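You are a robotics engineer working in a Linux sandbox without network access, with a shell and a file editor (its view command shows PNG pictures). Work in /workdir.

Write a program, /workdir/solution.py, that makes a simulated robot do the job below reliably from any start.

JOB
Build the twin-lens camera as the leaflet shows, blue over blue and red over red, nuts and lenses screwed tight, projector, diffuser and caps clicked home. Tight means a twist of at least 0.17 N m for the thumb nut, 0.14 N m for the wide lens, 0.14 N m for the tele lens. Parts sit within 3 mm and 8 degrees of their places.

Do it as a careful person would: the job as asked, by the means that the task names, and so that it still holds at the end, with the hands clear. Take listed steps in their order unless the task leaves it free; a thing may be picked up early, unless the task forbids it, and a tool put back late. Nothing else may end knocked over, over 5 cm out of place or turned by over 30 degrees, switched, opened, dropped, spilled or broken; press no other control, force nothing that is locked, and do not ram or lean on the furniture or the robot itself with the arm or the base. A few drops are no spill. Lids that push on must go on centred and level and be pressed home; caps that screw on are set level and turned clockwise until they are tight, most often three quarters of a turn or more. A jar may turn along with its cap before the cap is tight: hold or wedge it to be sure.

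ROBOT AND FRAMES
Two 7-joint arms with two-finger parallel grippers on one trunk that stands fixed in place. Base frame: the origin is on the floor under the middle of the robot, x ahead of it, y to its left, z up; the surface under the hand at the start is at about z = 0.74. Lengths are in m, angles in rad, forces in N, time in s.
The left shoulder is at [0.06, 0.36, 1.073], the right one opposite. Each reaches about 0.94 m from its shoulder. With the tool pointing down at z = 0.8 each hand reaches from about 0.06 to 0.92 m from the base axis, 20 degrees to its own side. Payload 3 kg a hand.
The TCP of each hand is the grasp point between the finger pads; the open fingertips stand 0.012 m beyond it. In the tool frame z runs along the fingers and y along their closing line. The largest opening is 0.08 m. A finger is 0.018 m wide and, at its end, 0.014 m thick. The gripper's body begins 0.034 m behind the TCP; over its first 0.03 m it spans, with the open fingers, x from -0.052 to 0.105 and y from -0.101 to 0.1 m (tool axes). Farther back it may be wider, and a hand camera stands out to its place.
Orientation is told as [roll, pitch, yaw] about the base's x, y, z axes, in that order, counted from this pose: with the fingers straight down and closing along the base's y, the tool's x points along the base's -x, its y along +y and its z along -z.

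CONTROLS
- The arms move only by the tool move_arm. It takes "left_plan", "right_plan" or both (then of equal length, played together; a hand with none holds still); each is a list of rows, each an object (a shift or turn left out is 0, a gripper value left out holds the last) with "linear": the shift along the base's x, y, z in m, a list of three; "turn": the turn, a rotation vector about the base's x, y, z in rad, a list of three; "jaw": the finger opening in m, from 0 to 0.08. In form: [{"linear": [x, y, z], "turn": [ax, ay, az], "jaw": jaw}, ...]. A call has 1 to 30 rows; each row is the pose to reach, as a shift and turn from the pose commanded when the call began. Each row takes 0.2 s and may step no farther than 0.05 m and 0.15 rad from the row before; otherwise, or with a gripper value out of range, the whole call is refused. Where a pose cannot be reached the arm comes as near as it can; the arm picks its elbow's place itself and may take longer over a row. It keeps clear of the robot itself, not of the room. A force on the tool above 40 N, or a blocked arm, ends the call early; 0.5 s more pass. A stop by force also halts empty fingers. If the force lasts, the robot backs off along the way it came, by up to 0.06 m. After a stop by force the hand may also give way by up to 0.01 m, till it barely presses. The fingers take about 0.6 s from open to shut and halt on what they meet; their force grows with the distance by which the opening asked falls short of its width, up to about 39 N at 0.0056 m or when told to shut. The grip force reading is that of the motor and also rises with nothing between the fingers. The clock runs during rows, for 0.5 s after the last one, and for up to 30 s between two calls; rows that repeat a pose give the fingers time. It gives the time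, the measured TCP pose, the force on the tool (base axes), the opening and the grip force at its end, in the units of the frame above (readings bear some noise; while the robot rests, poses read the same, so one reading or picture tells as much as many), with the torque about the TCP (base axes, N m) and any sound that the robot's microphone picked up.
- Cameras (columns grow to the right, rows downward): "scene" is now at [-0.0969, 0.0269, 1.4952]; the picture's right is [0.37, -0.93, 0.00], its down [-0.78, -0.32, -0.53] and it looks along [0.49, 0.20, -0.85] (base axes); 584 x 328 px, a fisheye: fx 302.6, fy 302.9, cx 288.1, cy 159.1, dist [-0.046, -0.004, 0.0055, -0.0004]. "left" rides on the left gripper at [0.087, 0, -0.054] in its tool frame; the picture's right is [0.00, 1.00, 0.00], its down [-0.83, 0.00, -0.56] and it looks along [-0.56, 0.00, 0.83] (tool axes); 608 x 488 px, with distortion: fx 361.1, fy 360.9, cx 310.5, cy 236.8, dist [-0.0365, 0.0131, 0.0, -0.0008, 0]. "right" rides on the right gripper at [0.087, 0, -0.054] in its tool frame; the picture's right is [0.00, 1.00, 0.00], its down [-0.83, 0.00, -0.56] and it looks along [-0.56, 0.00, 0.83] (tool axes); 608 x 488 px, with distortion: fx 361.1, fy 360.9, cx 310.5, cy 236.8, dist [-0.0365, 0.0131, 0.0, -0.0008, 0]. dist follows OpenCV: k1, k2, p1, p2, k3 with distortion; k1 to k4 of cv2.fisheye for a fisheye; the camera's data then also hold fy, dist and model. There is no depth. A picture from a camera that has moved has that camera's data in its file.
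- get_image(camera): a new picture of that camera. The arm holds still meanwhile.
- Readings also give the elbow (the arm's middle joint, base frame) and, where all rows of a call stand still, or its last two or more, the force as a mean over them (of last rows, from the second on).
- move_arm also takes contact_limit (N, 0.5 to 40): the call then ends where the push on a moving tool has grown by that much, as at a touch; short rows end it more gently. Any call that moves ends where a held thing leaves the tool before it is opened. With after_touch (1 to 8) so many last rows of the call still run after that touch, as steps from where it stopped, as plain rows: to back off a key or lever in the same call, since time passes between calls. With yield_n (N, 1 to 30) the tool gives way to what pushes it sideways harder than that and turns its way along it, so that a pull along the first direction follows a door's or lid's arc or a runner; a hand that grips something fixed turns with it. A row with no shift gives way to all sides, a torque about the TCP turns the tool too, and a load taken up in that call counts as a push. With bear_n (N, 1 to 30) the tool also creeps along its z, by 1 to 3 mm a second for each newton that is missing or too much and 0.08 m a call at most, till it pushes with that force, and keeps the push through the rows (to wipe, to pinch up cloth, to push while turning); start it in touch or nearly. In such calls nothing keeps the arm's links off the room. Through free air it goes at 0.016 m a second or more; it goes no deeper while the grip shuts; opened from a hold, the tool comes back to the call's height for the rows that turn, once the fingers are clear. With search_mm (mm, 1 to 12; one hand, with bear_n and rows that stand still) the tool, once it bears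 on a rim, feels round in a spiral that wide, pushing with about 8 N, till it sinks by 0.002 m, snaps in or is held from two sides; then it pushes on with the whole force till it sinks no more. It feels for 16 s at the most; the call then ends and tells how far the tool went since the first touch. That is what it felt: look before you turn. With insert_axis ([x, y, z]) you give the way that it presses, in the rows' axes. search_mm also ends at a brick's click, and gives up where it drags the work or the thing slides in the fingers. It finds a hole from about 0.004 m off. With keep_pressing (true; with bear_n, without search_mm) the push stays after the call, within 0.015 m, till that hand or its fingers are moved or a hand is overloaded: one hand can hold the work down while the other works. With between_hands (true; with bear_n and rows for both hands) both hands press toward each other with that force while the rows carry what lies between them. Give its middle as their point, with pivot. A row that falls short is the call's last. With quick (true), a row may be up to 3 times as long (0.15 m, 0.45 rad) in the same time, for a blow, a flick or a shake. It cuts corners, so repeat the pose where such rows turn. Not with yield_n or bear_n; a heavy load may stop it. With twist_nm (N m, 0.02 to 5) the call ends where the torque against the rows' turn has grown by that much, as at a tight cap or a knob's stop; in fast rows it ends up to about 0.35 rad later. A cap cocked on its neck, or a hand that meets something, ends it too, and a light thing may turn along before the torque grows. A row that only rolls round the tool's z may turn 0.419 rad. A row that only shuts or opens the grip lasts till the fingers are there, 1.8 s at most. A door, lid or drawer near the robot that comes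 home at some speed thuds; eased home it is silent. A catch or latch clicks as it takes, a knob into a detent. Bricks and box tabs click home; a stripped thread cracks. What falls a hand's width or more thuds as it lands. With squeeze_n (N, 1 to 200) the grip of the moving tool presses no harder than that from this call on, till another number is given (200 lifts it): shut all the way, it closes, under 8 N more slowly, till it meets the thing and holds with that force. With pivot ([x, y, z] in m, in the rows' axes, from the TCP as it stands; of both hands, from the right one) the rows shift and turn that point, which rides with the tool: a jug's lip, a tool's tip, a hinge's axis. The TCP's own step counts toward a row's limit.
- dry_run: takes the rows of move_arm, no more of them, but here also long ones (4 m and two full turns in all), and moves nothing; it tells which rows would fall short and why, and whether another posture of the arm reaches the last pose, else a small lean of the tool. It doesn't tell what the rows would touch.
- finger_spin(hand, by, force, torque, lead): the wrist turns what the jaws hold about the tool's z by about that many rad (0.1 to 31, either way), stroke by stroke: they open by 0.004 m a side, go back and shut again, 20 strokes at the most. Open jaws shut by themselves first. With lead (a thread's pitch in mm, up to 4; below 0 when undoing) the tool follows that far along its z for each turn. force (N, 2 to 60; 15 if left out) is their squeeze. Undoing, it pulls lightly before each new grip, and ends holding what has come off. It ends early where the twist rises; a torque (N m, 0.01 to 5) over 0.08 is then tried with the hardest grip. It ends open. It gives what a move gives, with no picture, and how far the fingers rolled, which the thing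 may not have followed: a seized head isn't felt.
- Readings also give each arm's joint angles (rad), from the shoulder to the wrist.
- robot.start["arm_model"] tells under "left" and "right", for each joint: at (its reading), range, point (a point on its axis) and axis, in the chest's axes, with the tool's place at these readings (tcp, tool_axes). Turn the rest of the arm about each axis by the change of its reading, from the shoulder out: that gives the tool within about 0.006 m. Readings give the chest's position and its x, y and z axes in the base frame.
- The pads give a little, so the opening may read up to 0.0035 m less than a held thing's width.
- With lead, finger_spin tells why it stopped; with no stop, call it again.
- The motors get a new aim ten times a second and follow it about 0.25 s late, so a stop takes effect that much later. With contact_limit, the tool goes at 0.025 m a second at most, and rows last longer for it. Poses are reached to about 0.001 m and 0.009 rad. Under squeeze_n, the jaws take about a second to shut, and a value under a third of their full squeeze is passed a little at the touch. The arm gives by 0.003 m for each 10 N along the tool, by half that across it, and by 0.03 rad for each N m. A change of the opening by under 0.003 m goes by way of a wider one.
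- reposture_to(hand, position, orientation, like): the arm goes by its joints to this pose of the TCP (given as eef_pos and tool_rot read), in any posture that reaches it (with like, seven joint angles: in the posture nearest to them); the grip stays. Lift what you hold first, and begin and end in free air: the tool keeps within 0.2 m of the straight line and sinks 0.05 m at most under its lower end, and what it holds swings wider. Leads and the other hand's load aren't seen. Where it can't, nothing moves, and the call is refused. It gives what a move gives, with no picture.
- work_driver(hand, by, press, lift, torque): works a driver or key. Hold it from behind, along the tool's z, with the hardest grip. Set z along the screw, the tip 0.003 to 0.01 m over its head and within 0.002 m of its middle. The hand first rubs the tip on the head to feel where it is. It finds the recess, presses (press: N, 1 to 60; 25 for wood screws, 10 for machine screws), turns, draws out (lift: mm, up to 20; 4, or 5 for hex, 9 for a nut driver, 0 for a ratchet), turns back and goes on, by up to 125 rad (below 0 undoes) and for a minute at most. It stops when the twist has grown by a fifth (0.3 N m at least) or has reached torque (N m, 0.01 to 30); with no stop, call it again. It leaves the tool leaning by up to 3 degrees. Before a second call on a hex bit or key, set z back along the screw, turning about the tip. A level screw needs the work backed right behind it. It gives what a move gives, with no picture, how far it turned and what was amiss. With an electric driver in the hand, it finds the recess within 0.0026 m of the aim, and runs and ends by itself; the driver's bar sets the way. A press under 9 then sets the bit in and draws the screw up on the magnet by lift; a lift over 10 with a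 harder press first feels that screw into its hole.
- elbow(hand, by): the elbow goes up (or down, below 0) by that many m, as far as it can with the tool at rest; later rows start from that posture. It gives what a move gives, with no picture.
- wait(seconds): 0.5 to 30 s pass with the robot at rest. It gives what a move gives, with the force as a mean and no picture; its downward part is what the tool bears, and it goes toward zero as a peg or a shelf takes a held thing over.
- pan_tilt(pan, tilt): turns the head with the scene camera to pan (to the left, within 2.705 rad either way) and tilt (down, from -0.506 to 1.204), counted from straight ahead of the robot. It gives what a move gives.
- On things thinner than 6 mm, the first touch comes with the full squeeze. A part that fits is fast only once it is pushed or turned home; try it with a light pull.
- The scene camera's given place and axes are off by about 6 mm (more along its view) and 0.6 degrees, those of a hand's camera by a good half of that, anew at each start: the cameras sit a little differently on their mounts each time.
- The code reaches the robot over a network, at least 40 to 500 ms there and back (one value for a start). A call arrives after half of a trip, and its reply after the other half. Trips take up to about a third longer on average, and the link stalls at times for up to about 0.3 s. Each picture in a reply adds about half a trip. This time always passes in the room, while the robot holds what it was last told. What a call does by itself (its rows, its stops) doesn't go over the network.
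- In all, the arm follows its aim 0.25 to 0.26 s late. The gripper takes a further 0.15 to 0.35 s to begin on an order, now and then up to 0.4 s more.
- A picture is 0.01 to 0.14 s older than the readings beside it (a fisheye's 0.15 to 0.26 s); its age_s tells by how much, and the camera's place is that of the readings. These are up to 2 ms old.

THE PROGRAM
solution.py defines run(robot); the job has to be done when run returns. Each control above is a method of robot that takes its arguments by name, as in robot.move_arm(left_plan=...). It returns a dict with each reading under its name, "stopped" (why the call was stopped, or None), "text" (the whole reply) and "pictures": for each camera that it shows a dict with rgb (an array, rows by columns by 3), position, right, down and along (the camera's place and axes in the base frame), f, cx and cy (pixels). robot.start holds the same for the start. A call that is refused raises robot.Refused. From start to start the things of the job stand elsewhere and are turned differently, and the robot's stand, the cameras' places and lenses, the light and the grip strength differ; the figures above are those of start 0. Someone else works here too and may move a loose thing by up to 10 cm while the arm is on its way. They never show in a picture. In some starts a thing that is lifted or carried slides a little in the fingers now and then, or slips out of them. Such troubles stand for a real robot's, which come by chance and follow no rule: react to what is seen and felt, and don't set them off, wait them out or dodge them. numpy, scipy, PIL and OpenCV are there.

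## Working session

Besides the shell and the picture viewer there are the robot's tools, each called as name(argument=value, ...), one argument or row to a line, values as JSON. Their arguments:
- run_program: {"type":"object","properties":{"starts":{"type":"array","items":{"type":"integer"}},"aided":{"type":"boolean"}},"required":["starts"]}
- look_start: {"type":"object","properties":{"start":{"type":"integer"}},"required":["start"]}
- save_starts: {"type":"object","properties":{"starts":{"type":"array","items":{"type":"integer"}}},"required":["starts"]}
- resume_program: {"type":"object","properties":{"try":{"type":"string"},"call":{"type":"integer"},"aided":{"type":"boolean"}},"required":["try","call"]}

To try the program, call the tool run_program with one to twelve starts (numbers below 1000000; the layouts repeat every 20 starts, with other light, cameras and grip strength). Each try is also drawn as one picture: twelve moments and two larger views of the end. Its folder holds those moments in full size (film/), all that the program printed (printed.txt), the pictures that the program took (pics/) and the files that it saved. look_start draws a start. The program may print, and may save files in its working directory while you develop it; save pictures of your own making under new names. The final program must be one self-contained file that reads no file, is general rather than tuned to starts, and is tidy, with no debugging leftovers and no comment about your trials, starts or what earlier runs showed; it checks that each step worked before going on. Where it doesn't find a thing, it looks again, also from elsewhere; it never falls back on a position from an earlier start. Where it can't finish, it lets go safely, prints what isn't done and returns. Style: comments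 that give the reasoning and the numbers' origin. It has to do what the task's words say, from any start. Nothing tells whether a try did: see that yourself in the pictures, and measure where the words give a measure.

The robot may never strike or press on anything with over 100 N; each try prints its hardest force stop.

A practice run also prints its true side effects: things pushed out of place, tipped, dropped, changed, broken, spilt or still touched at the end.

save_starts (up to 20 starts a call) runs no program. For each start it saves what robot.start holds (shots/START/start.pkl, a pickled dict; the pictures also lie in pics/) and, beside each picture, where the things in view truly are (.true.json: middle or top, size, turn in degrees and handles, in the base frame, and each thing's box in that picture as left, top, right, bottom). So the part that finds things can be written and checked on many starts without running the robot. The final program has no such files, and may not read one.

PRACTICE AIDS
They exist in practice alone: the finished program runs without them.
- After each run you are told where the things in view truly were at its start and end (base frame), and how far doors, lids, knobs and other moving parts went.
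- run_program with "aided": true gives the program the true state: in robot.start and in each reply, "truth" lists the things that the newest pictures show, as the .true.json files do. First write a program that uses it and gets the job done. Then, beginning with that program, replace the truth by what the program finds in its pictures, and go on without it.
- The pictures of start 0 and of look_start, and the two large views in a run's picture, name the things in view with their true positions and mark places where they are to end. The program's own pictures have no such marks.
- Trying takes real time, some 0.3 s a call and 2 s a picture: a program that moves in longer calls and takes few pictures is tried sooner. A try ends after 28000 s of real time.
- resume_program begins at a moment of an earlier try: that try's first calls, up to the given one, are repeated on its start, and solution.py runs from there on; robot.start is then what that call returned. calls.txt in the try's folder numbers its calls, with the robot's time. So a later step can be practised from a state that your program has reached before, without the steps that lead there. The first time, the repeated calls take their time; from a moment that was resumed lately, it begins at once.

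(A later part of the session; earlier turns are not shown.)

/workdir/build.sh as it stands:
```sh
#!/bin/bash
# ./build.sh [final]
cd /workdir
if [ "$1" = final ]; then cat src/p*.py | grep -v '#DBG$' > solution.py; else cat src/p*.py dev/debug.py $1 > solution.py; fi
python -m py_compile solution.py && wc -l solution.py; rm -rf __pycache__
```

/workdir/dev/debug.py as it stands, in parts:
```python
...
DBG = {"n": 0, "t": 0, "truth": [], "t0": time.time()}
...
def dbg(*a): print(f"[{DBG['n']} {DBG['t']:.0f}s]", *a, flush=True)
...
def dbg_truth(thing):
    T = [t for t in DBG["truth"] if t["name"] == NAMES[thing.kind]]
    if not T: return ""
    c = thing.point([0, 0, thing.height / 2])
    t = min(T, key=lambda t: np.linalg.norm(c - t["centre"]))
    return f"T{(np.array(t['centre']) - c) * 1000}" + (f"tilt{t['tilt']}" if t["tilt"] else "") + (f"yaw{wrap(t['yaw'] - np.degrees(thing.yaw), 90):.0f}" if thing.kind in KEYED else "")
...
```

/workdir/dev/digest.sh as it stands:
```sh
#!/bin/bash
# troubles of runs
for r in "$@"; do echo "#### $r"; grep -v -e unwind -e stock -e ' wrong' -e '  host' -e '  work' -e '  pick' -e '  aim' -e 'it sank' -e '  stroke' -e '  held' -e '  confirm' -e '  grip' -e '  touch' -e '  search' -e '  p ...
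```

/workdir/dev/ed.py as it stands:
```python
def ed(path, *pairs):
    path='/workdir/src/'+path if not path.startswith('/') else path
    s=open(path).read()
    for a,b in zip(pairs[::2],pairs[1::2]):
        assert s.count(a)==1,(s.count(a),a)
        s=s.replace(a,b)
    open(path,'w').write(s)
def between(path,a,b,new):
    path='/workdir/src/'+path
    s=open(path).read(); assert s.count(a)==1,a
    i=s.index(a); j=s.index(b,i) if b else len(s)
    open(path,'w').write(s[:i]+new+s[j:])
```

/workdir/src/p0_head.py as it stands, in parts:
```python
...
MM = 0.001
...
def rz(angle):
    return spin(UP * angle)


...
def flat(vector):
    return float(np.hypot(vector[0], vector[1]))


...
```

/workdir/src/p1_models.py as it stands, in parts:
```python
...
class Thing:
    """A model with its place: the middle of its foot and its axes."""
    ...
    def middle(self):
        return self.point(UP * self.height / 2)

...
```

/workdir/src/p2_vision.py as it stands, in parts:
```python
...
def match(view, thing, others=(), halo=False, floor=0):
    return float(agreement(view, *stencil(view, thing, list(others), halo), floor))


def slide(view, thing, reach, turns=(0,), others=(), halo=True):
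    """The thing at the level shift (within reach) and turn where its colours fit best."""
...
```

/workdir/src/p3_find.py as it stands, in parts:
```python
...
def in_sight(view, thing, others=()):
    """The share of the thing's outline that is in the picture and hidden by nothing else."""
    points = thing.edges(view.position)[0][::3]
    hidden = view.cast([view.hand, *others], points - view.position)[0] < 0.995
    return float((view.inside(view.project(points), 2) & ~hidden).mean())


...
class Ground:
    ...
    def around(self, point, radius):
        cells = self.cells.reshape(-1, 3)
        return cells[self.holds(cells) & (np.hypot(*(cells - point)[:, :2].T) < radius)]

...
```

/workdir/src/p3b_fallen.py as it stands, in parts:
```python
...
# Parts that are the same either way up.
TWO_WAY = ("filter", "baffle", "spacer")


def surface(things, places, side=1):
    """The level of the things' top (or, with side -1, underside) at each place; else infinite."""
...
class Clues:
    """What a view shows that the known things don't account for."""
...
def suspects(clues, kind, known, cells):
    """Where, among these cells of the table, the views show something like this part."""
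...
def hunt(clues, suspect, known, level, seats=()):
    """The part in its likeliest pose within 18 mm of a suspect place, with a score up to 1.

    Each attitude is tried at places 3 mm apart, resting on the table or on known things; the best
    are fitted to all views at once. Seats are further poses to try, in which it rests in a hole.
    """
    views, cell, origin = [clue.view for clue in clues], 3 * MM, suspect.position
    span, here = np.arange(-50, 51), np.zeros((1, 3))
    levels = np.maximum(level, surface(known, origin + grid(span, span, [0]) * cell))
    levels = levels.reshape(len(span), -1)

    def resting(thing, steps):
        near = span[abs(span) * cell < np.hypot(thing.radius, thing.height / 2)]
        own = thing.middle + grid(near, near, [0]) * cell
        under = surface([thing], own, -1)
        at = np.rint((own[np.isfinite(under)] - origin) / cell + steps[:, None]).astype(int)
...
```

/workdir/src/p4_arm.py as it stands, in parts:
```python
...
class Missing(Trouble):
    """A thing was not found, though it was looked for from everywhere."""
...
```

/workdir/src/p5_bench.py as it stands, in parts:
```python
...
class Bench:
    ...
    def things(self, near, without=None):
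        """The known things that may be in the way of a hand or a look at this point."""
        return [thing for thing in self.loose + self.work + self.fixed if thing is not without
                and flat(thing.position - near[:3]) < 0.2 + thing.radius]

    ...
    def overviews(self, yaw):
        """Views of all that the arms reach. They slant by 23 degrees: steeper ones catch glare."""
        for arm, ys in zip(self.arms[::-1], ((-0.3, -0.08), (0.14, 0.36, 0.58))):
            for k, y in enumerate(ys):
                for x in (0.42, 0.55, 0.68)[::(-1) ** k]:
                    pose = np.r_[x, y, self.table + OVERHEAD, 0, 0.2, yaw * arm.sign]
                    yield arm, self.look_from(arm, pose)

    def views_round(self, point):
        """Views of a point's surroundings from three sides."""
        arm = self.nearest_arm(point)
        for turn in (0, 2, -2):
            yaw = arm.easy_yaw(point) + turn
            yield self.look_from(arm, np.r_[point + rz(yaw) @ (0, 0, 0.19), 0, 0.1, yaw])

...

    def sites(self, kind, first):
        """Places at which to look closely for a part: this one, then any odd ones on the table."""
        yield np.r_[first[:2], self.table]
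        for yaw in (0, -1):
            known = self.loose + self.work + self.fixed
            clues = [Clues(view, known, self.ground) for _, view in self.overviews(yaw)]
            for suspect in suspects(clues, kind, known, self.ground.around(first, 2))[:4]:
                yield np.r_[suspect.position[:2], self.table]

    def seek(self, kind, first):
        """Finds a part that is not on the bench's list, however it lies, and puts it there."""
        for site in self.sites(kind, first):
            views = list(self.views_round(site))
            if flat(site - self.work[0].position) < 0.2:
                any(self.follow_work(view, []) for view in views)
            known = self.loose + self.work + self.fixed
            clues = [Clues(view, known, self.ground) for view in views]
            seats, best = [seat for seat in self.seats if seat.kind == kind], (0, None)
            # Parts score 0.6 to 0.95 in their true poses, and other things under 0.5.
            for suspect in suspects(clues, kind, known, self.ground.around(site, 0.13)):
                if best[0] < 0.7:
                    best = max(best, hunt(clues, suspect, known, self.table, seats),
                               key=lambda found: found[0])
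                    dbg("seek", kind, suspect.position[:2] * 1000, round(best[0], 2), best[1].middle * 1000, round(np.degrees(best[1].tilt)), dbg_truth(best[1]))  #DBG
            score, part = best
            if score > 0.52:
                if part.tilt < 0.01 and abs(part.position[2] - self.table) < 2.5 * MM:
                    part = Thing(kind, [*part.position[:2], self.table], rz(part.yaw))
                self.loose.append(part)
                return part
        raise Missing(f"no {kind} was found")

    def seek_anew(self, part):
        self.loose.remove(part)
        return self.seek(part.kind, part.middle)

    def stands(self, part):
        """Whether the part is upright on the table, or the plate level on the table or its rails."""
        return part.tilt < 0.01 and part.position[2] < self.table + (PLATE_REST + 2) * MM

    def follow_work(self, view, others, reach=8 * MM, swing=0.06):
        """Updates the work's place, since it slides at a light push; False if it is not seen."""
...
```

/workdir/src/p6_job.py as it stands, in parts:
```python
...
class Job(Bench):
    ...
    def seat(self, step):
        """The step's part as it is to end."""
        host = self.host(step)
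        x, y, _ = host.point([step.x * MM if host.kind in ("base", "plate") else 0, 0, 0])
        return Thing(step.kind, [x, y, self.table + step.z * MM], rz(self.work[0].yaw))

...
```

```bash
cd /workdir/dev && ./py - <<'E'
from ed import *
between('p5_bench.py', "    def sites(self, kind, first):", "    def seek_anew", '''    def sites(self, kind, first):
        """Places at which to look closely for a part: this one, then any odd ones within 0.45 m."""
        yield np.r_[first[:2], self.table]
        for yaw in (0, -1):
            known = self.loose + self.work + self.fixed
            clues = [Clues(view, known, self.ground) for _, view in self.overviews(yaw)]
            for suspect in suspects(clues, kind, known, self.ground.around(first, 0.45))[:4]:
                yield np.r_[suspect.position[:2], self.table]

    def is_gone(self, part, views):
        """Whether the views show the place of a standing part, but none of them the part."""
        others = self.things(part.position, part)
        scores = [match(view, slide(view, part, 4 * MM, (0,), others), others, halo=True)
                  for view in views if in_sight(view, part, others) > 0.9]
        return self.stands(part) and max(scores, default=1) < 0.5

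    def search(self, kind, site, gone):
        """The best find for a part round a site, with its score. What falls may push other things
        aside: the work is followed, and loose parts that have left their places go to gone."""
        views = list(self.views_round(site))
        if flat(site - self.work[0].position) < 0.2:
            any(self.follow_work(view, []) for view in views)
        gone += [part for part in self.things(site)
                 if part in self.loose and self.is_gone(part, views)]
        self.loose = [part for part in self.loose if part not in gone]
        known = self.loose + self.work + self.fixed
        clues = [Clues(view, known, self.ground) for view in views]
        seats, best = [seat for seat in self.seats if seat.kind == kind], (0, None)
        for suspect in suspects(clues, kind, known, self.ground.around(site, 0.15)):
            if best[0] < SURE:
                best = max(best, hunt(clues, suspect, known, self.table, seats),
                           key=lambda found: found[0])
                dbg("seek", kind, suspect.position[:2] * 1000, round(best[0], 2), best[1].middle * 1000, round(np.degrees(best[1].tilt)), dbg_truth(best[1]))  #DBG
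        return best

    def seek(self, kind, first):
        """Finds a part that is not on the bench's list, however it lies, and puts it there."""
        gone = []
        for site in self.sites(kind, first):
            score, part = self.search(kind, site, gone)
            if 0.25 < score < SURE and flat(part.middle - site) > 0.04:
                score, part = self.search(kind, np.r_[part.middle[:2], self.table], gone)
            if score > LIKELY:
                if part.tilt < 0.01 and abs(part.position[2] - self.table) < 2.5 * MM:
                    part = Thing(kind, [*part.position[:2], self.table], rz(part.yaw))
                self.loose.append(part)
                for other in gone:
                    dbg("gone", other.kind)  #DBG
                    self.seek(other.kind, other.middle)
                return part
        raise Missing(f"no {kind} was found")

''')
ed('p3b_fallen.py', '''TWO_WAY = ("filter", "baffle", "spacer")
''', '''TWO_WAY = ("filter", "baffle", "spacer")
# In a hunt, parts score 0.6 to 0.95 in their true poses, and other things under 0.5.
LIKELY, SURE = 0.52, 0.7
''', '''    views, cell, origin = [clue.view for clue in clues], 3 * MM, suspect.position
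''', '''    clues = [clue for clue in clues if in_sight(clue.view, suspect) > 0.6] or clues
    views, cell, origin = [clue.view for clue in clues], 3 * MM, suspect.position
''')
E
cd /workdir && ./build.sh dev/x_topple.py
```

```text
1937 solution.py
```

run_program(
  starts=[136,137],
  aided=true,
)

```text
start 136: the program ran to its end; ended at 692 s after 457 calls; force stops 0; side effects: none; picture: runs/029_start136/film.png
truly, at the start (base frame, m): camera base middle [0.584, 0.017, 0.771], turned 28.0 degrees; sensor board middle [0.537, 0.494, 0.747], turned 121.0 degrees; light baffle middle [0.409, 0.223, 0.751], turned 80.0 degrees; spacer middle [0.724, -0.14, 0.755], turned 145.0 degrees; sensor board middle [0.417, 0.331, 0.747], turned -23.0 degrees; filter cell middle [0.609, 0.143, 0.747], turned 84.0 degrees; light baffle middle [0.421, 0.068, 0.751], turned -22.0 degrees; spacer middle [0.595, -0.371, 0.755], turned 144.0 degrees; front plate middle [0.586, 0.31, 0.759], turned -75.0 degrees; thumb nut middle [0.514, -0.114, 0.747], turned 96.0 degrees; thumb nut middle [0.643, -0.223, 0.747], turned 158.0 degrees; dot projector middle [0.447, -0.207, 0.753], turned 162.0 degrees; diffuser middle [0.58, -0.269, 0.749], turned 69.0 degrees; wide lens middle [0.585, -0.153, 0.76], turned -142.0 degrees; lens cap middle [0.375, -0.241, 0.746], turned 2.0 degrees; tele lens middle [0.723, -0.308, 0.77], turned 49.0 degrees
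truly, at the end (base frame, m): camera base middle [0.579, 0.02, 0.771], turned 29.0 degrees; sensor board middle [0.623, 0.043, 0.769], turned 29.0 degrees; filter cell middle [0.623, 0.042, 0.778], turned -71.0 degrees; light baffle middle [0.623, 0.042, 0.775], turned 21.0 degrees; spacer middle [0.724, -0.14, 0.755], turned 145.0 degrees; sensor board middle [0.536, -0.005, 0.769], turned 29.0 degrees; filter cell middle [0.536, -0.004, 0.778], turned -167.0 degrees; light baffle middle [0.536, -0.005, 0.775], turned -142.0 degrees; spacer middle [0.595, -0.371, 0.755], turned 144.0 degrees; front plate middle [0.586, 0.31, 0.759], turned -75.0 degrees; thumb nut middle [0.514, -0.114, 0.747], turned 96.0 degrees; thumb nut middle [0.643, -0.223, 0.747], turned 158.0 degrees; dot projector middle [0.431, -0.162, 0.753], turned -147.0 degrees; diffuser middle [0.58, -0.269, 0.749], turned 69.0 degrees; wide lens middle [0.585, -0.153, 0.76], turned -142.0 degrees; lens cap middle [0.375, -0.241, 0.746], turned 2.0 degrees
[366 574s]   grip [-0.  0.  0.] [-0.  0. -0.] 0.9 0.99 T[-0.5 -0.1 -0.6] T[-0.5 -0.  -0.6]
[366 574s]   work [ 0.7 -0.4  0. ] 0.0006 0.83 0.92 T[-0.3  0.3 -0.1]yaw0
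[366 574s]   host [-0.3 -0.1  0. ] -0.0017 0.68
[370 579s]   aim T[-0.6  0.  -0.6] T[-0.3  0.3 -0.1]yaw0
[371 582s]   touch 0.0  T[-0.7 -0.1 -0.5]
[375 586s]   work [-0.   0.1  0. ] 0.0 0.84 0.9 T[-0.3  0.2 -0.1]yaw0
[375 586s]   confirm baffle [0.7 0.  0. ] 0.0 0.71 0.97 T[-0.7 -0.3 -0.5] T[-0.1 -0.3 -0.5]
[375 586s] == baffle 50
[378 591s]   pick baffle [0.2 0.2 0. ] 0.94 T[-0.3 -0.6 -0.5]
[381 593s]   pick baffle [ 0.2 -0.1  0. ] 0.99 T[-0.5 -0.4 -0.5]
[391 603s]   pick baffle [ 0.4 -0.2  0. ] 1.0 T[ 0.1 -0.2  0.5]
[391 603s]   held [ 0.   0.1 21.5] 0.0331 T[ 0.1 -0.2  0.5]
[396 612s]   grip [ 0.1  0.  -0.1] [0.  0.2 0. ] 1.0 0.99 T[ 0.3 -0.1  0.2] T[ 0.3 -0.2  0.1]
[396 612s]   work [-0.2 -0.4  0. ] 0.0003 0.7 0.87 T[-0.1  0.6 -0.1]yaw0
[396 612s]   host [-0.1  0.4  0. ] -0.0006 0.72
[397 614s]   aim T[-0.2  0.2  0.4] T[-0.1  0.6 -0.1]yaw0
[398 618s]   touch -0.3  T[ 0.2 -0.6 -0.2]
[402 621s]   work [0.3 0.1 0. ] -0.0009 0.83 0.88 T[-0.4  0.4 -0.1]yaw0
[402 621s]   confirm baffle [ 0.4 -0.5  0. ] 0.0 0.64 0.99 T[-0.2 -0.4 -0.5] T[ 0.1 -0.9 -0.5]
[402 621s] == projector 0
[402 621s]   shift right projector 0 [  0.   0. 105.] 21.4 [0. 0. 0.]
[406 630s]   pick projector [0.2 0.3 0. ] 0.95 T[ 0.2 -0.6 -0.5]
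[409 632s]   pick projector [0.1 0.1 0. ] 0.93 T[ 0.1 -0.7 -0.5]
[416 640s]   pick projector [-0.2 -0.2  0. ] 0.92 T[ 0.3 -0.5 -0.5]
[416 640s]   held [-0.   0.2 24.8] 0.021 T[ 0.3 -0.5 -0.5]
[417 642s]   set down right projector [ 420.  -142.   764.8] [ 0.   0.  76.2  0.2  0. ]
[425 659s]   pick projector [-0.4 -0.2  0. ] 0.94 T[ 0.  -0.5 -0.5]
[428 661s]   pick projector [ 0.2 -0.1  0. ] 0.95 T[-0.1 -0.4 -0.5]
[438 671s]   pick projector [-0.6 -0.4  0. ] 0.93 T[0.5 0.  0.5]
[438 671s]   held [-0.9  0.1 24.6] 0.0209 T[0.5 0.  0.5]
[443 680s] topple failed the left arm fell short of its aim
projector: the left arm fell short of its aim
projector: the left arm fell short of its aim
projector: the left arm fell short of its aim
projector: the left arm fell short of its aim
projector: the left arm fell short of its aim
projector: the left arm fell short of its aim
Stopped: the left arm fell short of its aim. Not done: projector, spacer, spacer, plate, nut, nut, diffuser, wide, tele, blue cap, red cap.
The hands are not parked: the left arm fell short of its aim.
[457 692s] real time 642 cpu 91

start 137: the program ran to its end; ended at 4952 s after 1872 calls; force stops 0; side effects: none; picture: runs/029_start137/film.png
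truly, at the start (base frame, m): camera base middle [0.516, 0.207, 0.771], turned -96.0 degrees; sensor board middle [0.356, 0.518, 0.747], turned 54.0 degrees; filter cell middle [0.551, 0.362, 0.747], turned 7.0 degrees; light baffle middle [0.512, 0.42, 0.751], turned -5.0 degrees; spacer middle [0.448, -0.006, 0.755], turned 54.0 degrees; sensor board middle [0.505, 0.629, 0.747], turned -123.0 degrees; filter cell middle [0.604, 0.129, 0.747], turned -53.0 degrees; light baffle middle [0.676, 0.271, 0.751], turned -21.0 degrees; spacer middle [0.494, 0.354, 0.755], turned 145.0 degrees; front plate middle [0.656, 0.512, 0.759], turned -89.0 degrees; thumb nut middle [0.39, 0.098, 0.747], turned 34.0 degrees; thumb nut middle [0.653, 0.135, 0.747], turned -144.0 degrees; dot projector middle [0.422, 0.183, 0.753], turned 102.0 degrees; diffuser middle [0.437, -0.09, 0.749], turned -89.0 degrees; wide lens middle [0.511, -0.184, 0.76], turned 27.0 degrees; lens cap middle [0.389, 0.306, 0.746], turned 150.0 degrees
truly, at the end (base frame, m): camera base middle [0.515, 0.204, 0.771], turned -96.0 degrees; sensor board middle [0.521, 0.254, 0.769], turned 84.0 degrees; light baffle middle [0.521, 0.254, 0.775], turned -27.0 degrees; spacer middle [0.504, 0.107, 0.773], turned 69.0 degrees; sensor board middle [0.51, 0.155, 0.769], turned 84.0 degrees; light baffle middle [0.509, 0.155, 0.775], turned 25.0 degrees; front plate middle [0.514, 0.205, 0.793], turned -96.0 degrees; thumb nut middle [0.504, 0.107, 0.801], turned -158.0 degrees; thumb nut middle [0.526, 0.302, 0.801], turned 11.0 degrees; diffuser middle [0.514, 0.205, 0.798], turned 44.0 degrees; wide lens middle [0.444, -0.186, 0.76], turned -53.0 degrees; lens cap middle [0.387, 0.362, 0.746], turned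 -147.0 degrees; tele lens middle [0.496, -0.101, 0.77], turned 106.0 degrees; lens cap middle [0.61, -0.044, 0.746], turned 61.0 degrees; plate rest middle [0.655, 0.512, 0.747], turned -89.0 degrees; leaflet middle [0.834, 0.183, 0.873], turned -95.0 degrees
.] 0.66 [ 443.7 -186.6  760.5] 92 T[ 0.3  0.6 -0.5]tilt90
[1852 4879s] seek wide [ 296. -182.] 0.66 [ 443.7 -186.6  760.5] 92 T[ 0.3  0.6 -0.5]tilt90
[1852 4879s] seek wide [ 432. -214.] 0.66 [ 443.7 -186.6  760.5] 92 T[ 0.3  0.6 -0.5]tilt90
[1852 4879s] seek wide [ 472. -198.] 0.66 [ 443.7 -186.6  760.5] 92 T[ 0.3  0.6 -0.5]tilt90
[1852 4879s] seek wide [ 300. -214.] 0.66 [ 443.7 -186.6  760.5] 92 T[ 0.3  0.6 -0.5]tilt90
[1852 4879s] seek wide [ 416. -174.] 0.66 [ 443.7 -186.6  760.5] 92 T[ 0.3  0.6 -0.5]tilt90
[1852 4879s] seek wide [ 308. -126.] 0.66 [ 443.7 -186.6  760.5] 92 T[ 0.3  0.6 -0.5]tilt90
[1852 4879s] seek wide [ 456. -158.] 0.66 [ 443.7 -186.6  760.5] 92 T[ 0.3  0.6 -0.5]tilt90
[1852 4879s]   shift right wide 92 [  0.  -28.6  36.7] 39.8 [63.6  0.1  0. ]
[1855 4917s]   pick wide [1.3 0.6 0. ] 1.16 T[-1.   0.  -0.5]tilt90
[1856 4919s]   STOP stopped in row 1 (right hand): the arm was blocked (forearm on something outside); the commanded pose is now the measured one [ 421.8 -208.3  798.5   -0.3  -28.8   36.8]
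wide: the right hand met something on its way
[1858 4923s]   STOP stopped in row 6 (right hand): the arm was blocked; the commanded pose is now the measured one [ 407.4 -216.1  830.1   -0.4  -28.7   36.9]
[1858 4923s]   shift right wide 92 [  0.  -28.6  36.7] 39.8 [63.6  0.1  0. ]
[1859 4926s]   STOP stopped in row 2 (right hand): the arm was blocked; the commanded pose is now the measured one [ 409.5 -214.3  827.7   -0.6  -28.8   37.1]
wide: the right hand met something on its way
[1861 4929s]   shift right wide 92 [  0.  -28.6  36.7] 39.8 [63.6  0.1  0. ]
[1862 4932s]   STOP stopped in row 3 (right hand): the arm was blocked (forearm on something outside); the commanded pose is now the measured one [ 394.1 -224.3  860.5   -1.2  -28.5   37.7]
wide: the right hand met something on its way
[1864 4936s]   shift right wide 92 [  0.  -28.6  36.7] 39.8 [63.6  0.1  0. ]
[1865 4940s]   STOP stopped in row 4 (right hand): the arm was blocked (forearm on something outside); the commanded pose is now the measured one [ 385.6 -233.9  883.3   -1.4  -28.5   37.3]
wide: the right hand met something on its way
[1867 4944s]   shift left wide 92 [   0.    11.5 -143.3] 39.8 [ 9.2  0.1 90. ]
wide: the right arm fell short of its aim
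wide: the right arm fell short of its aim
Stopped: the right arm fell short of its aim. Not done: wide, tele, blue cap, red cap.
The hands are not parked: the right arm fell short of its aim.
[1872 4952s] real time 4671 cpu 1378
```

```bash
cd /workdir; N=200 dev/digest.sh runs/029_start137 | awk '!/ seek /{print;n=0;next} {if(n++<2)print}' | cut -c1-190
```

```text
#### runs/029_start137
[125 233s] calibrate left base [  -3.5  -40.2 -101.9   -1.9   -6.1    3.9] [516.  206.7 740. ] 0.826755151938526
[152 281s] calibrate right red cap [ -1.9 -42.1 -94.1  -4.7  -4.7  -0.7] [609.6 -43.8 740. ] 0.921602787456446
 [766.  402.8 740. ]]
[167 350s] seek board [360. 450.] 0.86 [360.2 447.5 746.9] 0 T[-0.2  0.5  0.1]yaw-0
[187 400s] TOPPLED board [(array([349., 451., 747.]), 0)]
[199 429s] seek board [272. 346.] 0.19 [266.5 355.6 746.7] 0 T[82.5 95.4  0.3]yaw-2
[199 429s] seek board [348. 450.] 0.81 [349.  451.1 746.5] 0 T[-0.  -0.1  0.5]yaw0
[286 605s] TOPPLED filter [(array([539., 579., 747.]), 180)]
[297 630s] seek filter [536. 574.] 0.76 [539.  579.  746.6] 0 T[-0.   0.   0.4]tilt180
[366 750s] TOPPLED baffle [(array([626., 220., 757.]), 90)]
[376 773s] seek baffle [624. 218.] 0.95 [625.5 219.8 756.6] 90 T[0.5 0.2 0.4]tilt90
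[376 773s]   shift left baffle 90 [   0.   -28.6 -122.2] 33.0 [53.9  7.   0. ]
[408 843s] seek baffle [276. 342.] 0.29 [517.9 250.5 770.5] 0 T[ -5.9 169.5 -19.5]
[408 843s] seek baffle [284. 366.] 0.29 [517.9 250.5 770.5] 0 T[ -5.9 169.5 -19.5]
[490 990s] TOPPLED projector []
[501 1015s] seek projector [348. 106.] 0.75 [348.3 107.6 751.6] 90 T[-0.3  0.4 -0.6]tilt90
[501 1015s]   shift right projector 90 [  0.   -0.  151.7] 27.02 [47.6  0.3 90. ]
[532 1090s] seek projector [344. 174.] 0.78 [345.6 174.1 751.9] 89 T[ 0.4 -0.1 -0.9]tilt90
[532 1090s]   shift right projector 89 [  0.  -22.9  69.4] 21.4 [56.7  9.7  0. ]
[566 1169s] seek projector [352. 194.] 0.83 [353.8 193.9 753.8] 0 T[ 0.2  0.1 -0.8]
[580 1209s] seek projector [352. 194.] 0.81 [353.8 193.9 754.2] 0 T[ 0.2  0.1 -1.2]
[629 1296s] TOPPLED spacer [(array([401., 420., 748.]), 90)]
[640 1321s] seek spacer [276. 350.] 0.16 [259.3 366.2 754.7] 45 T[141.7  53.8  -6.7]tilt90
[640 1321s] seek spacer [400. 422.] 0.57 [401.3 420.2 747.2] 89 T[-0.3 -0.2  0.8]tilt90
[640 1321s]   shift left spacer 89 [  0.  -22.9 -50.4] 15.4 [60.2  6.3  0. ]
[656 1385s] seek spacer [276. 354.] 0.25 [524.2 305.7 778.3] 0 T[-123.2  114.3  -30.3]tilt90
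[656 1385s] seek spacer [400. 422.] 0.6 [401.4 420.  747. ] 89 T[-0.4 -0.   1. ]tilt90
[656 1385s]   shift left spacer 89 [  0.   -0.  -51.8] 15.4 [ 1.1  0.3 90. ]
[673 1445s] seek spacer [276. 354.] 0.24 [525.3 302.9 773.9] 0 T[-124.3  117.1  -25.9]tilt90
[673 1445s] seek spacer [400. 422.] 0.61 [401.3 420.2 746.9] 89 T[-0.3 -0.2  1.1]tilt90
[673 1445s]   shift left spacer 89 [  0.   -0.  -51.5] 15.4 [ 1.1  0.2 90. ]
[690 1508s] seek spacer [276. 354.] 0.23 [524.  306.1 778.3] 0 T[-123.   113.9  -30.3]tilt90
[690 1508s] seek spacer [400. 422.] 0.62 [401.4 420.2 747.1] 89 T[-0.4 -0.2  0.9]tilt90
[690 1508s]   shift left spacer 89 [  0.   -0.  -51.9] 15.4 [ 1.1  0.  90. ]
[722 1593s] seek spacer [276. 354.] 0.24 [528.  302.3 777.2] 0 T[-141.   132.7  -29.2]tilt90
[722 1593s] seek spacer [388. 434.] 0.51 [386.3 435.2 746.8] 96 T[ 0.7 -0.2  1.2]tilt90
[807 1846s]   shift left spacer 88 [  0.  -22.9 -30.2] 15.4 [54.4 15.1  0. ]
[822 1910s] seek spacer [276. 354.] 0.25 [528.  301.9 775.4] 0 T[-141.   133.1  -27.4]tilt90
[822 1910s] seek spacer [388. 434.] 0.52 [386.3 435.4 746.9] 96 T[ 0.7 -0.4  1.1]tilt90
[906 2161s]   shift left spacer 96 [  0.  -22.9 -32.7] 15.4 [53.9  7.6  0. ]
[919 2219s] seek spacer [276. 354.] 0.21 [527.9 301.7 775.9] 0 T[-140.9  133.3  -27.9]tilt90
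[919 2219s] seek spacer [388. 434.] 0.59 [386.3 435.6 747.4] 96 T[ 0.7 -0.6  0.6]tilt90
[919 2219s]   shift left spacer 96 [  0.  -22.9 -33.2] 15.4 [53.9  7.2  0. ]
[936 2282s] seek spacer [272. 358.] 0.28 [527.9 301.3 776.8] 0 T[-140.9  133.7  -28.8]tilt90
[936 2282s] seek spacer [388. 434.] 0.58 [386.5 435.3 747.8] 95 T[ 0.5 -0.3  0.2]tilt90
[936 2282s]   shift left spacer 95 [  0.  -22.9 -33.3] 15.4 [53.9  7.9  0. ]
[950 2344s] seek spacer [276. 354.] 0.19 [528.2 301.  775.7] 0 T[-141.2  134.   -27.7]tilt90
[950 2344s] seek spacer [388. 434.] 0.58 [386.3 435.2 747.7] 95 T[ 0.7 -0.2  0.3]tilt90
spacer: the spacer could not be taken
[952 2374s]   shift left spacer 95 [  0.  -22.9 -32.9] 15.4 [53.9  8.3  0. ]
[965 2406s] seek spacer [276. 354.] 0.25 [528.  301.8 776.2] 0 T[-141.   133.2  -28.2]tilt90
[965 2406s] seek spacer [388. 434.] 0.55 [386.3 435.1 747.8] 96 T[ 0.7 -0.1  0.2]tilt90
[965 2406s]   shift left spacer 96 [  0.  -22.9 -32.6] 15.4 [53.9  7.7  0. ]
[978 2466s] seek spacer [276. 354.] 0.27 [528.5 300.7 774.8] 0 T[-141.5  134.3  -26.8]tilt90
[978 2466s] seek spacer [388. 434.] 0.55 [387.6 434.8 746.7] 86 T[-0.6  0.2  1.3]tilt90
[978 2466s]   shift left spacer 86 [   0.    -0.  -120.1] 30.020000000000003 [47.6  2.4 90. ]
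[996 2530s] seek spacer [276. 354.] 0.25 [528.  301.3 775.9] 0 T[-141.   133.7  -27.9]tilt90
[996 2530s] seek spacer [388. 434.] 0.6 [386.2 435.1 747.5] 96 T[ 0.8 -0.1  0.5]tilt90
[996 2530s]   shift left spacer 96 [  0.  -22.9 -32.6] 15.4 [53.9  7.7  0. ]
[1011 2595s] seek spacer [276. 354.] 0.22 [528.3 300.4 774.6] 0 T[-141.3  134.6  -26.6]tilt90
[1011 2595s] seek spacer [388. 434.] 0.53 [387.4 434.7 747. ] 86 T[-0.4  0.3  1. ]tilt90
[1011 2595s]   shift left spacer 86 [   0.    -0.  -118.9] 30.020000000000003 [47.6  2.6 90. ]
[1041 2685s] seek spacer [276. 358.] 0.23 [527.9 301.2 776. ] 0 T[-141.9  132.8  -28. ]tilt90
[1041 2685s] seek spacer [384. 438.] 0.57 [389.  434.3 749. ] 92 T[-3.  -0.3 -1. ]tilt90
[1041 2685s]   shift left spacer 92 [  0.  -22.9 -79.1] 15.4 [60.2  8.8  0. ]
[1059 2751s] seek spacer [276. 354.] 0.28 [528.  300.7 775.4] 0 T[-142.   133.3  -27.4]tilt90
[1059 2751s] seek spacer [384. 438.] 0.55 [388.4 434.3 750.6] 73 T[-2.4 -0.3 -2.6]tilt90
```

View /workdir/runs/029_start137/film.png

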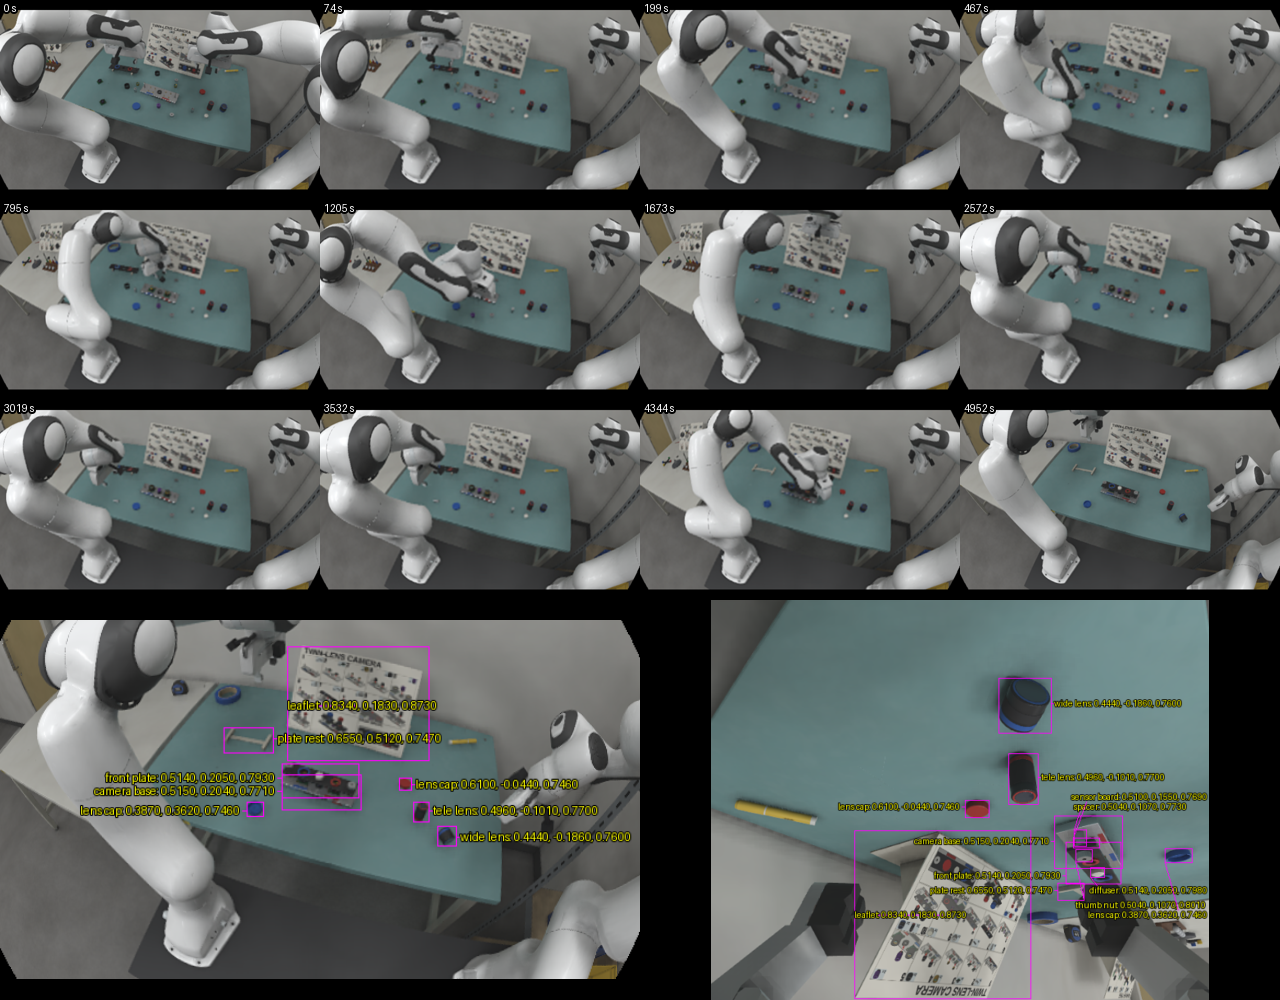

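```bash
cd /workdir && grep -v -e unwind runs/029_start137/printed.txt | awk '!/ seek /{print;n=0;next} {if(n++<0)print}' | cut -c1-170 | awk -F'[][ ]' '$2>=360 && $2<=1000' | grep -v -e '  work' -e '  host' | head -120
```

```text
[366 750s] TOPPLED baffle [(array([626., 220., 757.]), 90)]
[376 773s]   shift left baffle 90 [   0.   -28.6 -122.2] 33.0 [53.9  7.   0. ]
[380 787s]   pick baffle [-0.3 -0.3  0. ] 1.41 T[0.8 0.5 0.4]tilt90
[383 790s]   pick baffle [0.4 0.3 0. ] 1.1 T[0.4 0.2 0.4]tilt90
[391 803s]   held [-15.2  -0.1  13.1] 0.0327 T[0.4 0.2 0.4]tilt90
[392 805s]   set down left baffle [402.5 415.2 765.4] [   0.    54.4 -117.9    6.6    0. ]
[411 866s]   pick baffle [-0.5  0.8  0. ] 0.97 T[ 0.   0.3 -0.5]
[414 869s]   pick baffle [ 0. -0.  0.] 0.99 T[ 0.   0.3 -0.5]
[426 886s]   pick baffle [-0.4 -0.8  0. ] 1.0 T[-0.6  0.1  0.5]
[426 886s]   held [-0.5  0.1 22. ] 0.0324 T[-0.6  0.1  0.5]
[432 896s]   grip [ 0.3  0.  -0.3] [-0.  -0.1 -0. ] 0.9 0.99 T[-0.4 -0.1  0.6] T[-0.3 -0.4  0.3]
[433 899s]   aim T[ 0.2 -0.3 -0.4] T[-0.2 -0.3 -0.1]yaw0
[434 902s]   touch -0.3  T[ 0.2  0.  -0.2]
[438 907s]   confirm baffle [ 0.7 -0.   0. ] 0.0 0.58 0.97 T[ 0.2 -0.1 -0.5] T[ 0.9 -0.1 -0.5]
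[438 907s] == baffle 50
[442 914s]   pick baffle [-0.5  0.2  0. ] 0.98 T[ 0.2  0.3 -0.5]tilt180
[445 917s]   pick baffle [0.1 0.2 0. ] 1.0 T[ 0.   0.1 -0.5]tilt180
[457 933s]   pick baffle [ 0.2 -0.3  0. ] 1.0 T[-0.1 -0.6  0.5]tilt180
[457 933s]   held [-1.2  0.1 21.4] 0.0326 T[-0.1 -0.6  0.5]tilt180
[462 944s]   grip [ 0.1  0.  -0.1] [ 0.  -0.8  0. ] 0.82 0.99 T[-0.1 -0.3  0.2]tilt180 T[-0.  -0.5  0.1]tilt180
[463 946s]   aim T[-0.4 -0.  -0.2]tilt180 T[-0.3 -0.4 -0.1]yaw0
[464 950s]   touch -0.1  T[ 0.6 -0.2 -0.4]tilt180
[468 955s]   confirm baffle [-0.8  0.1  0. ] 0.0 0.62 0.97 T[ 0.5 -0.1 -0.5]tilt180 T[-0.2  0.  -0.5]tilt180
[468 955s] == projector 0
[471 961s]   pick projector [0.4 0.4 0. ] 0.88 T[-0.   0.  -0.5]
[474 965s]   pick projector [0.2 0.  0. ] 0.89 T[-0.2 -0.  -0.5]
[483 977s]   pick projector [0.1 0.1 0. ] 0.92 T[-0.4 -0.1  0.5]
[483 977s]   held [ 0.5  0.3 25.2] 0.0209 T[-0.4 -0.1  0.5]
[490 990s] TOPPLED projector []
[501 1015s]   shift right projector 90 [  0.   -0.  151.7] 27.02 [47.6  0.3 90. ]
[505 1034s]   pick projector [-0.2  0.6  0. ] 0.9 T[-0.1 -0.2 -0.6]tilt90
[508 1038s]   pick projector [-0.2  0.1  0. ] 0.84 T[ 0.1 -0.4 -0.6]tilt90
[513 1047s]   held [ -0.2 -13.2   5.1] 0.0264 T[ 0.1 -0.4 -0.6]tilt90
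[514 1049s]   set down right projector [336.8 179.2 757.8] [  0.   47.6 159.1   0.2  90. ]
[532 1090s]   shift right projector 89 [  0.  -22.9  69.4] 21.4 [56.7  9.7  0. ]
[536 1109s]   pick projector [-0.1 -1.1  0. ] 1.09 T[ 0.5  1.  -0.9]tilt90
[539 1113s]   pick projector [0.3 0.6 0. ] 1.22 T[ 0.2  0.4 -0.9]tilt90
[549 1127s]   held [-18.7  -0.7  13.1] 0.0206 T[-0.8  0.4 -0.9]tilt90
[550 1129s]   set down right projector [353.  194.6 767.9] [  0.   56.7 168.8   9.8   0. ]
[569 1185s]   pick projector [0.2 0.  0. ] 0.55 T[ 0.   0.1 -0.5]
[583 1224s]   pick projector [ 0. -0.  0.] 0.92 T[ 0.2  0.2 -0.5]
[586 1227s]   pick projector [0.1 0.5 0. ] 0.93 T[ 0.  -0.3 -0.5]
[591 1235s]   pick projector [-0.2 -0.6  0. ] 0.88 T[-0.8  0.3  0.5]tilt1
[591 1235s]   held [-0.4  0.2 25. ] 0.0209 T[-0.8  0.3  0.5]tilt1
[596 1245s]   grip [ 1.2 -0.  -0.7] [-0.   0.4  0. ] 0.73 0.89 T[-0.4  0.1  0.1]tilt1 T[-0.1 -0.9 -0.6]tilt1
[600 1251s]   aim T[-0.   0.1  0.5]tilt1 T[-0.4 -0.3 -0.1]yaw0
[601 1253s]   touch -0.2 heard: snap T[-0.2  0.1  0.4]
[605 1258s]   confirm projector [ 0.  -0.2  0. ] 0.0 0.85 0.99 T[0.1 0.3 0.2] T[0.1 0.2 0.2]
[605 1258s] == spacer -98
[609 1264s]   pick spacer [0.4 0.7 0. ] 0.92 T[-0.7  0.3 -0. ]
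[612 1267s]   pick spacer [-0.2  0.7  0. ] 0.96 T[-0.5 -0.4 -0. ]
[621 1280s]   pick spacer [ 0.1 -0.6  0. ] 0.64 T[-0.5  0.2 -0. ]
[621 1280s]   held [-1.1  0.1 27.1] 0.0152 T[-0.5  0.2 -0. ]
[629 1296s] TOPPLED spacer [(array([401., 420., 748.]), 90)]
[640 1321s]   shift left spacer 89 [  0.  -22.9 -50.4] 15.4 [60.2  6.3  0. ]
[643 1357s]   pick spacer [0.4 0.3 0. ] 0.73 T[-0.7 -0.5  0.8]tilt90
[646 1360s]   pick spacer [ 0.3 -0.2  0. ] 0.62 T[-1.  -0.3  0.8]tilt90
[656 1385s]   shift left spacer 89 [  0.   -0.  -51.8] 15.4 [ 1.1  0.3 90. ]
[659 1417s]   pick spacer [ 0.4 -0.1  0. ] 0.86 T[-0.8  0.   1. ]tilt90
[662 1421s]   pick spacer [ 0.1 -0.2  0. ] 0.71 T[-0.9  0.2  1. ]tilt90
[673 1445s]   shift left spacer 89 [  0.   -0.  -51.5] 15.4 [ 1.1  0.2 90. ]
[676 1481s]   pick spacer [ 0.3 -0.5  0. ] 0.82 T[-0.7  0.3  1.1]tilt90
[679 1484s]   pick spacer [ 0.3 -0.1  0. ] 0.69 T[-1.   0.4  1.1]tilt90
[690 1508s]   shift left spacer 89 [  0.   -0.  -51.9] 15.4 [ 1.1  0.  90. ]
[693 1541s]   pick spacer [ 0.3 -0.4  0. ] 0.84 T[-0.7  0.2  0.9]tilt90
[696 1544s]   pick spacer [ 0.2 -0.3  0. ] 0.75 T[-0.9  0.4  0.9]tilt90
[706 1558s]   held [22.6  0.7 10.1] 0.015 T[-0.9  0.4  0.9]tilt90
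[707 1560s]   set down left spacer [394.6 429.8 757.4] [  0.    1.1 -32.3   0.2  90. ]
[807 1846s]   shift left spacer 88 [  0.  -22.9 -30.2] 15.4 [54.4 15.1  0. ]
[810 1884s]   pick spacer [1.3 0.2 0. ] 0.58 T[-1.7  0.   0.8]tilt90
[906 2161s]   shift left spacer 96 [  0.  -22.9 -32.7] 15.4 [53.9  7.6  0. ]
[909 2196s]   pick spacer [-0.3  0.5  0. ] 0.62 T[ 0.9 -0.8  0.2]tilt90
[919 2219s]   shift left spacer 96 [  0.  -22.9 -33.2] 15.4 [53.9  7.2  0. ]
[922 2254s]   pick spacer [-2.5  1.8  0. ] 0.8 T[ 3.2 -2.4  0.6]tilt90
[925 2258s]   pick spacer [-0.7  0.4  0. ] 0.43 T[ 3.9 -2.8  0.6]tilt90
[936 2282s]   shift left spacer 95 [  0.  -22.9 -33.3] 15.4 [53.9  7.9  0. ]
[939 2319s]   pick spacer [-0.7  0.4  0. ] 0.55 T[ 1.2 -0.7  0.2]tilt90
[952 2374s]   shift left spacer 95 [  0.  -22.9 -32.9] 15.4 [53.9  8.3  0. ]
[955 2383s]   pick spacer [0.  0.6 0. ] 0.55 T[ 0.7 -0.8  0.3]tilt90
[965 2406s]   shift left spacer 96 [  0.  -22.9 -32.6] 15.4 [53.9  7.7  0. ]
[968 2443s]   pick spacer [-0.4  0.8  0. ] 0.64 T[ 1.1 -0.9  0.2]tilt90
[978 2466s]   shift left spacer 86 [   0.    -0.  -120.1] 30.020000000000003 [47.6  2.4 90. ]
[981 2499s]   pick spacer [1.4 1.9 0. ] 0.91 T[-2.  -1.8  1.3]tilt90
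[984 2503s]   pick spacer [-1.9 -2.7  0. ] 0.61 T[-0.   0.9  1.3]tilt90
[996 2530s]   shift left spacer 96 [  0.  -22.9 -32.6] 15.4 [53.9  7.7  0. ]
[999 2568s]   pick spacer [-0.2  1.   0. ] 0.6 T[ 1.  -1.1  0.5]tilt90
```

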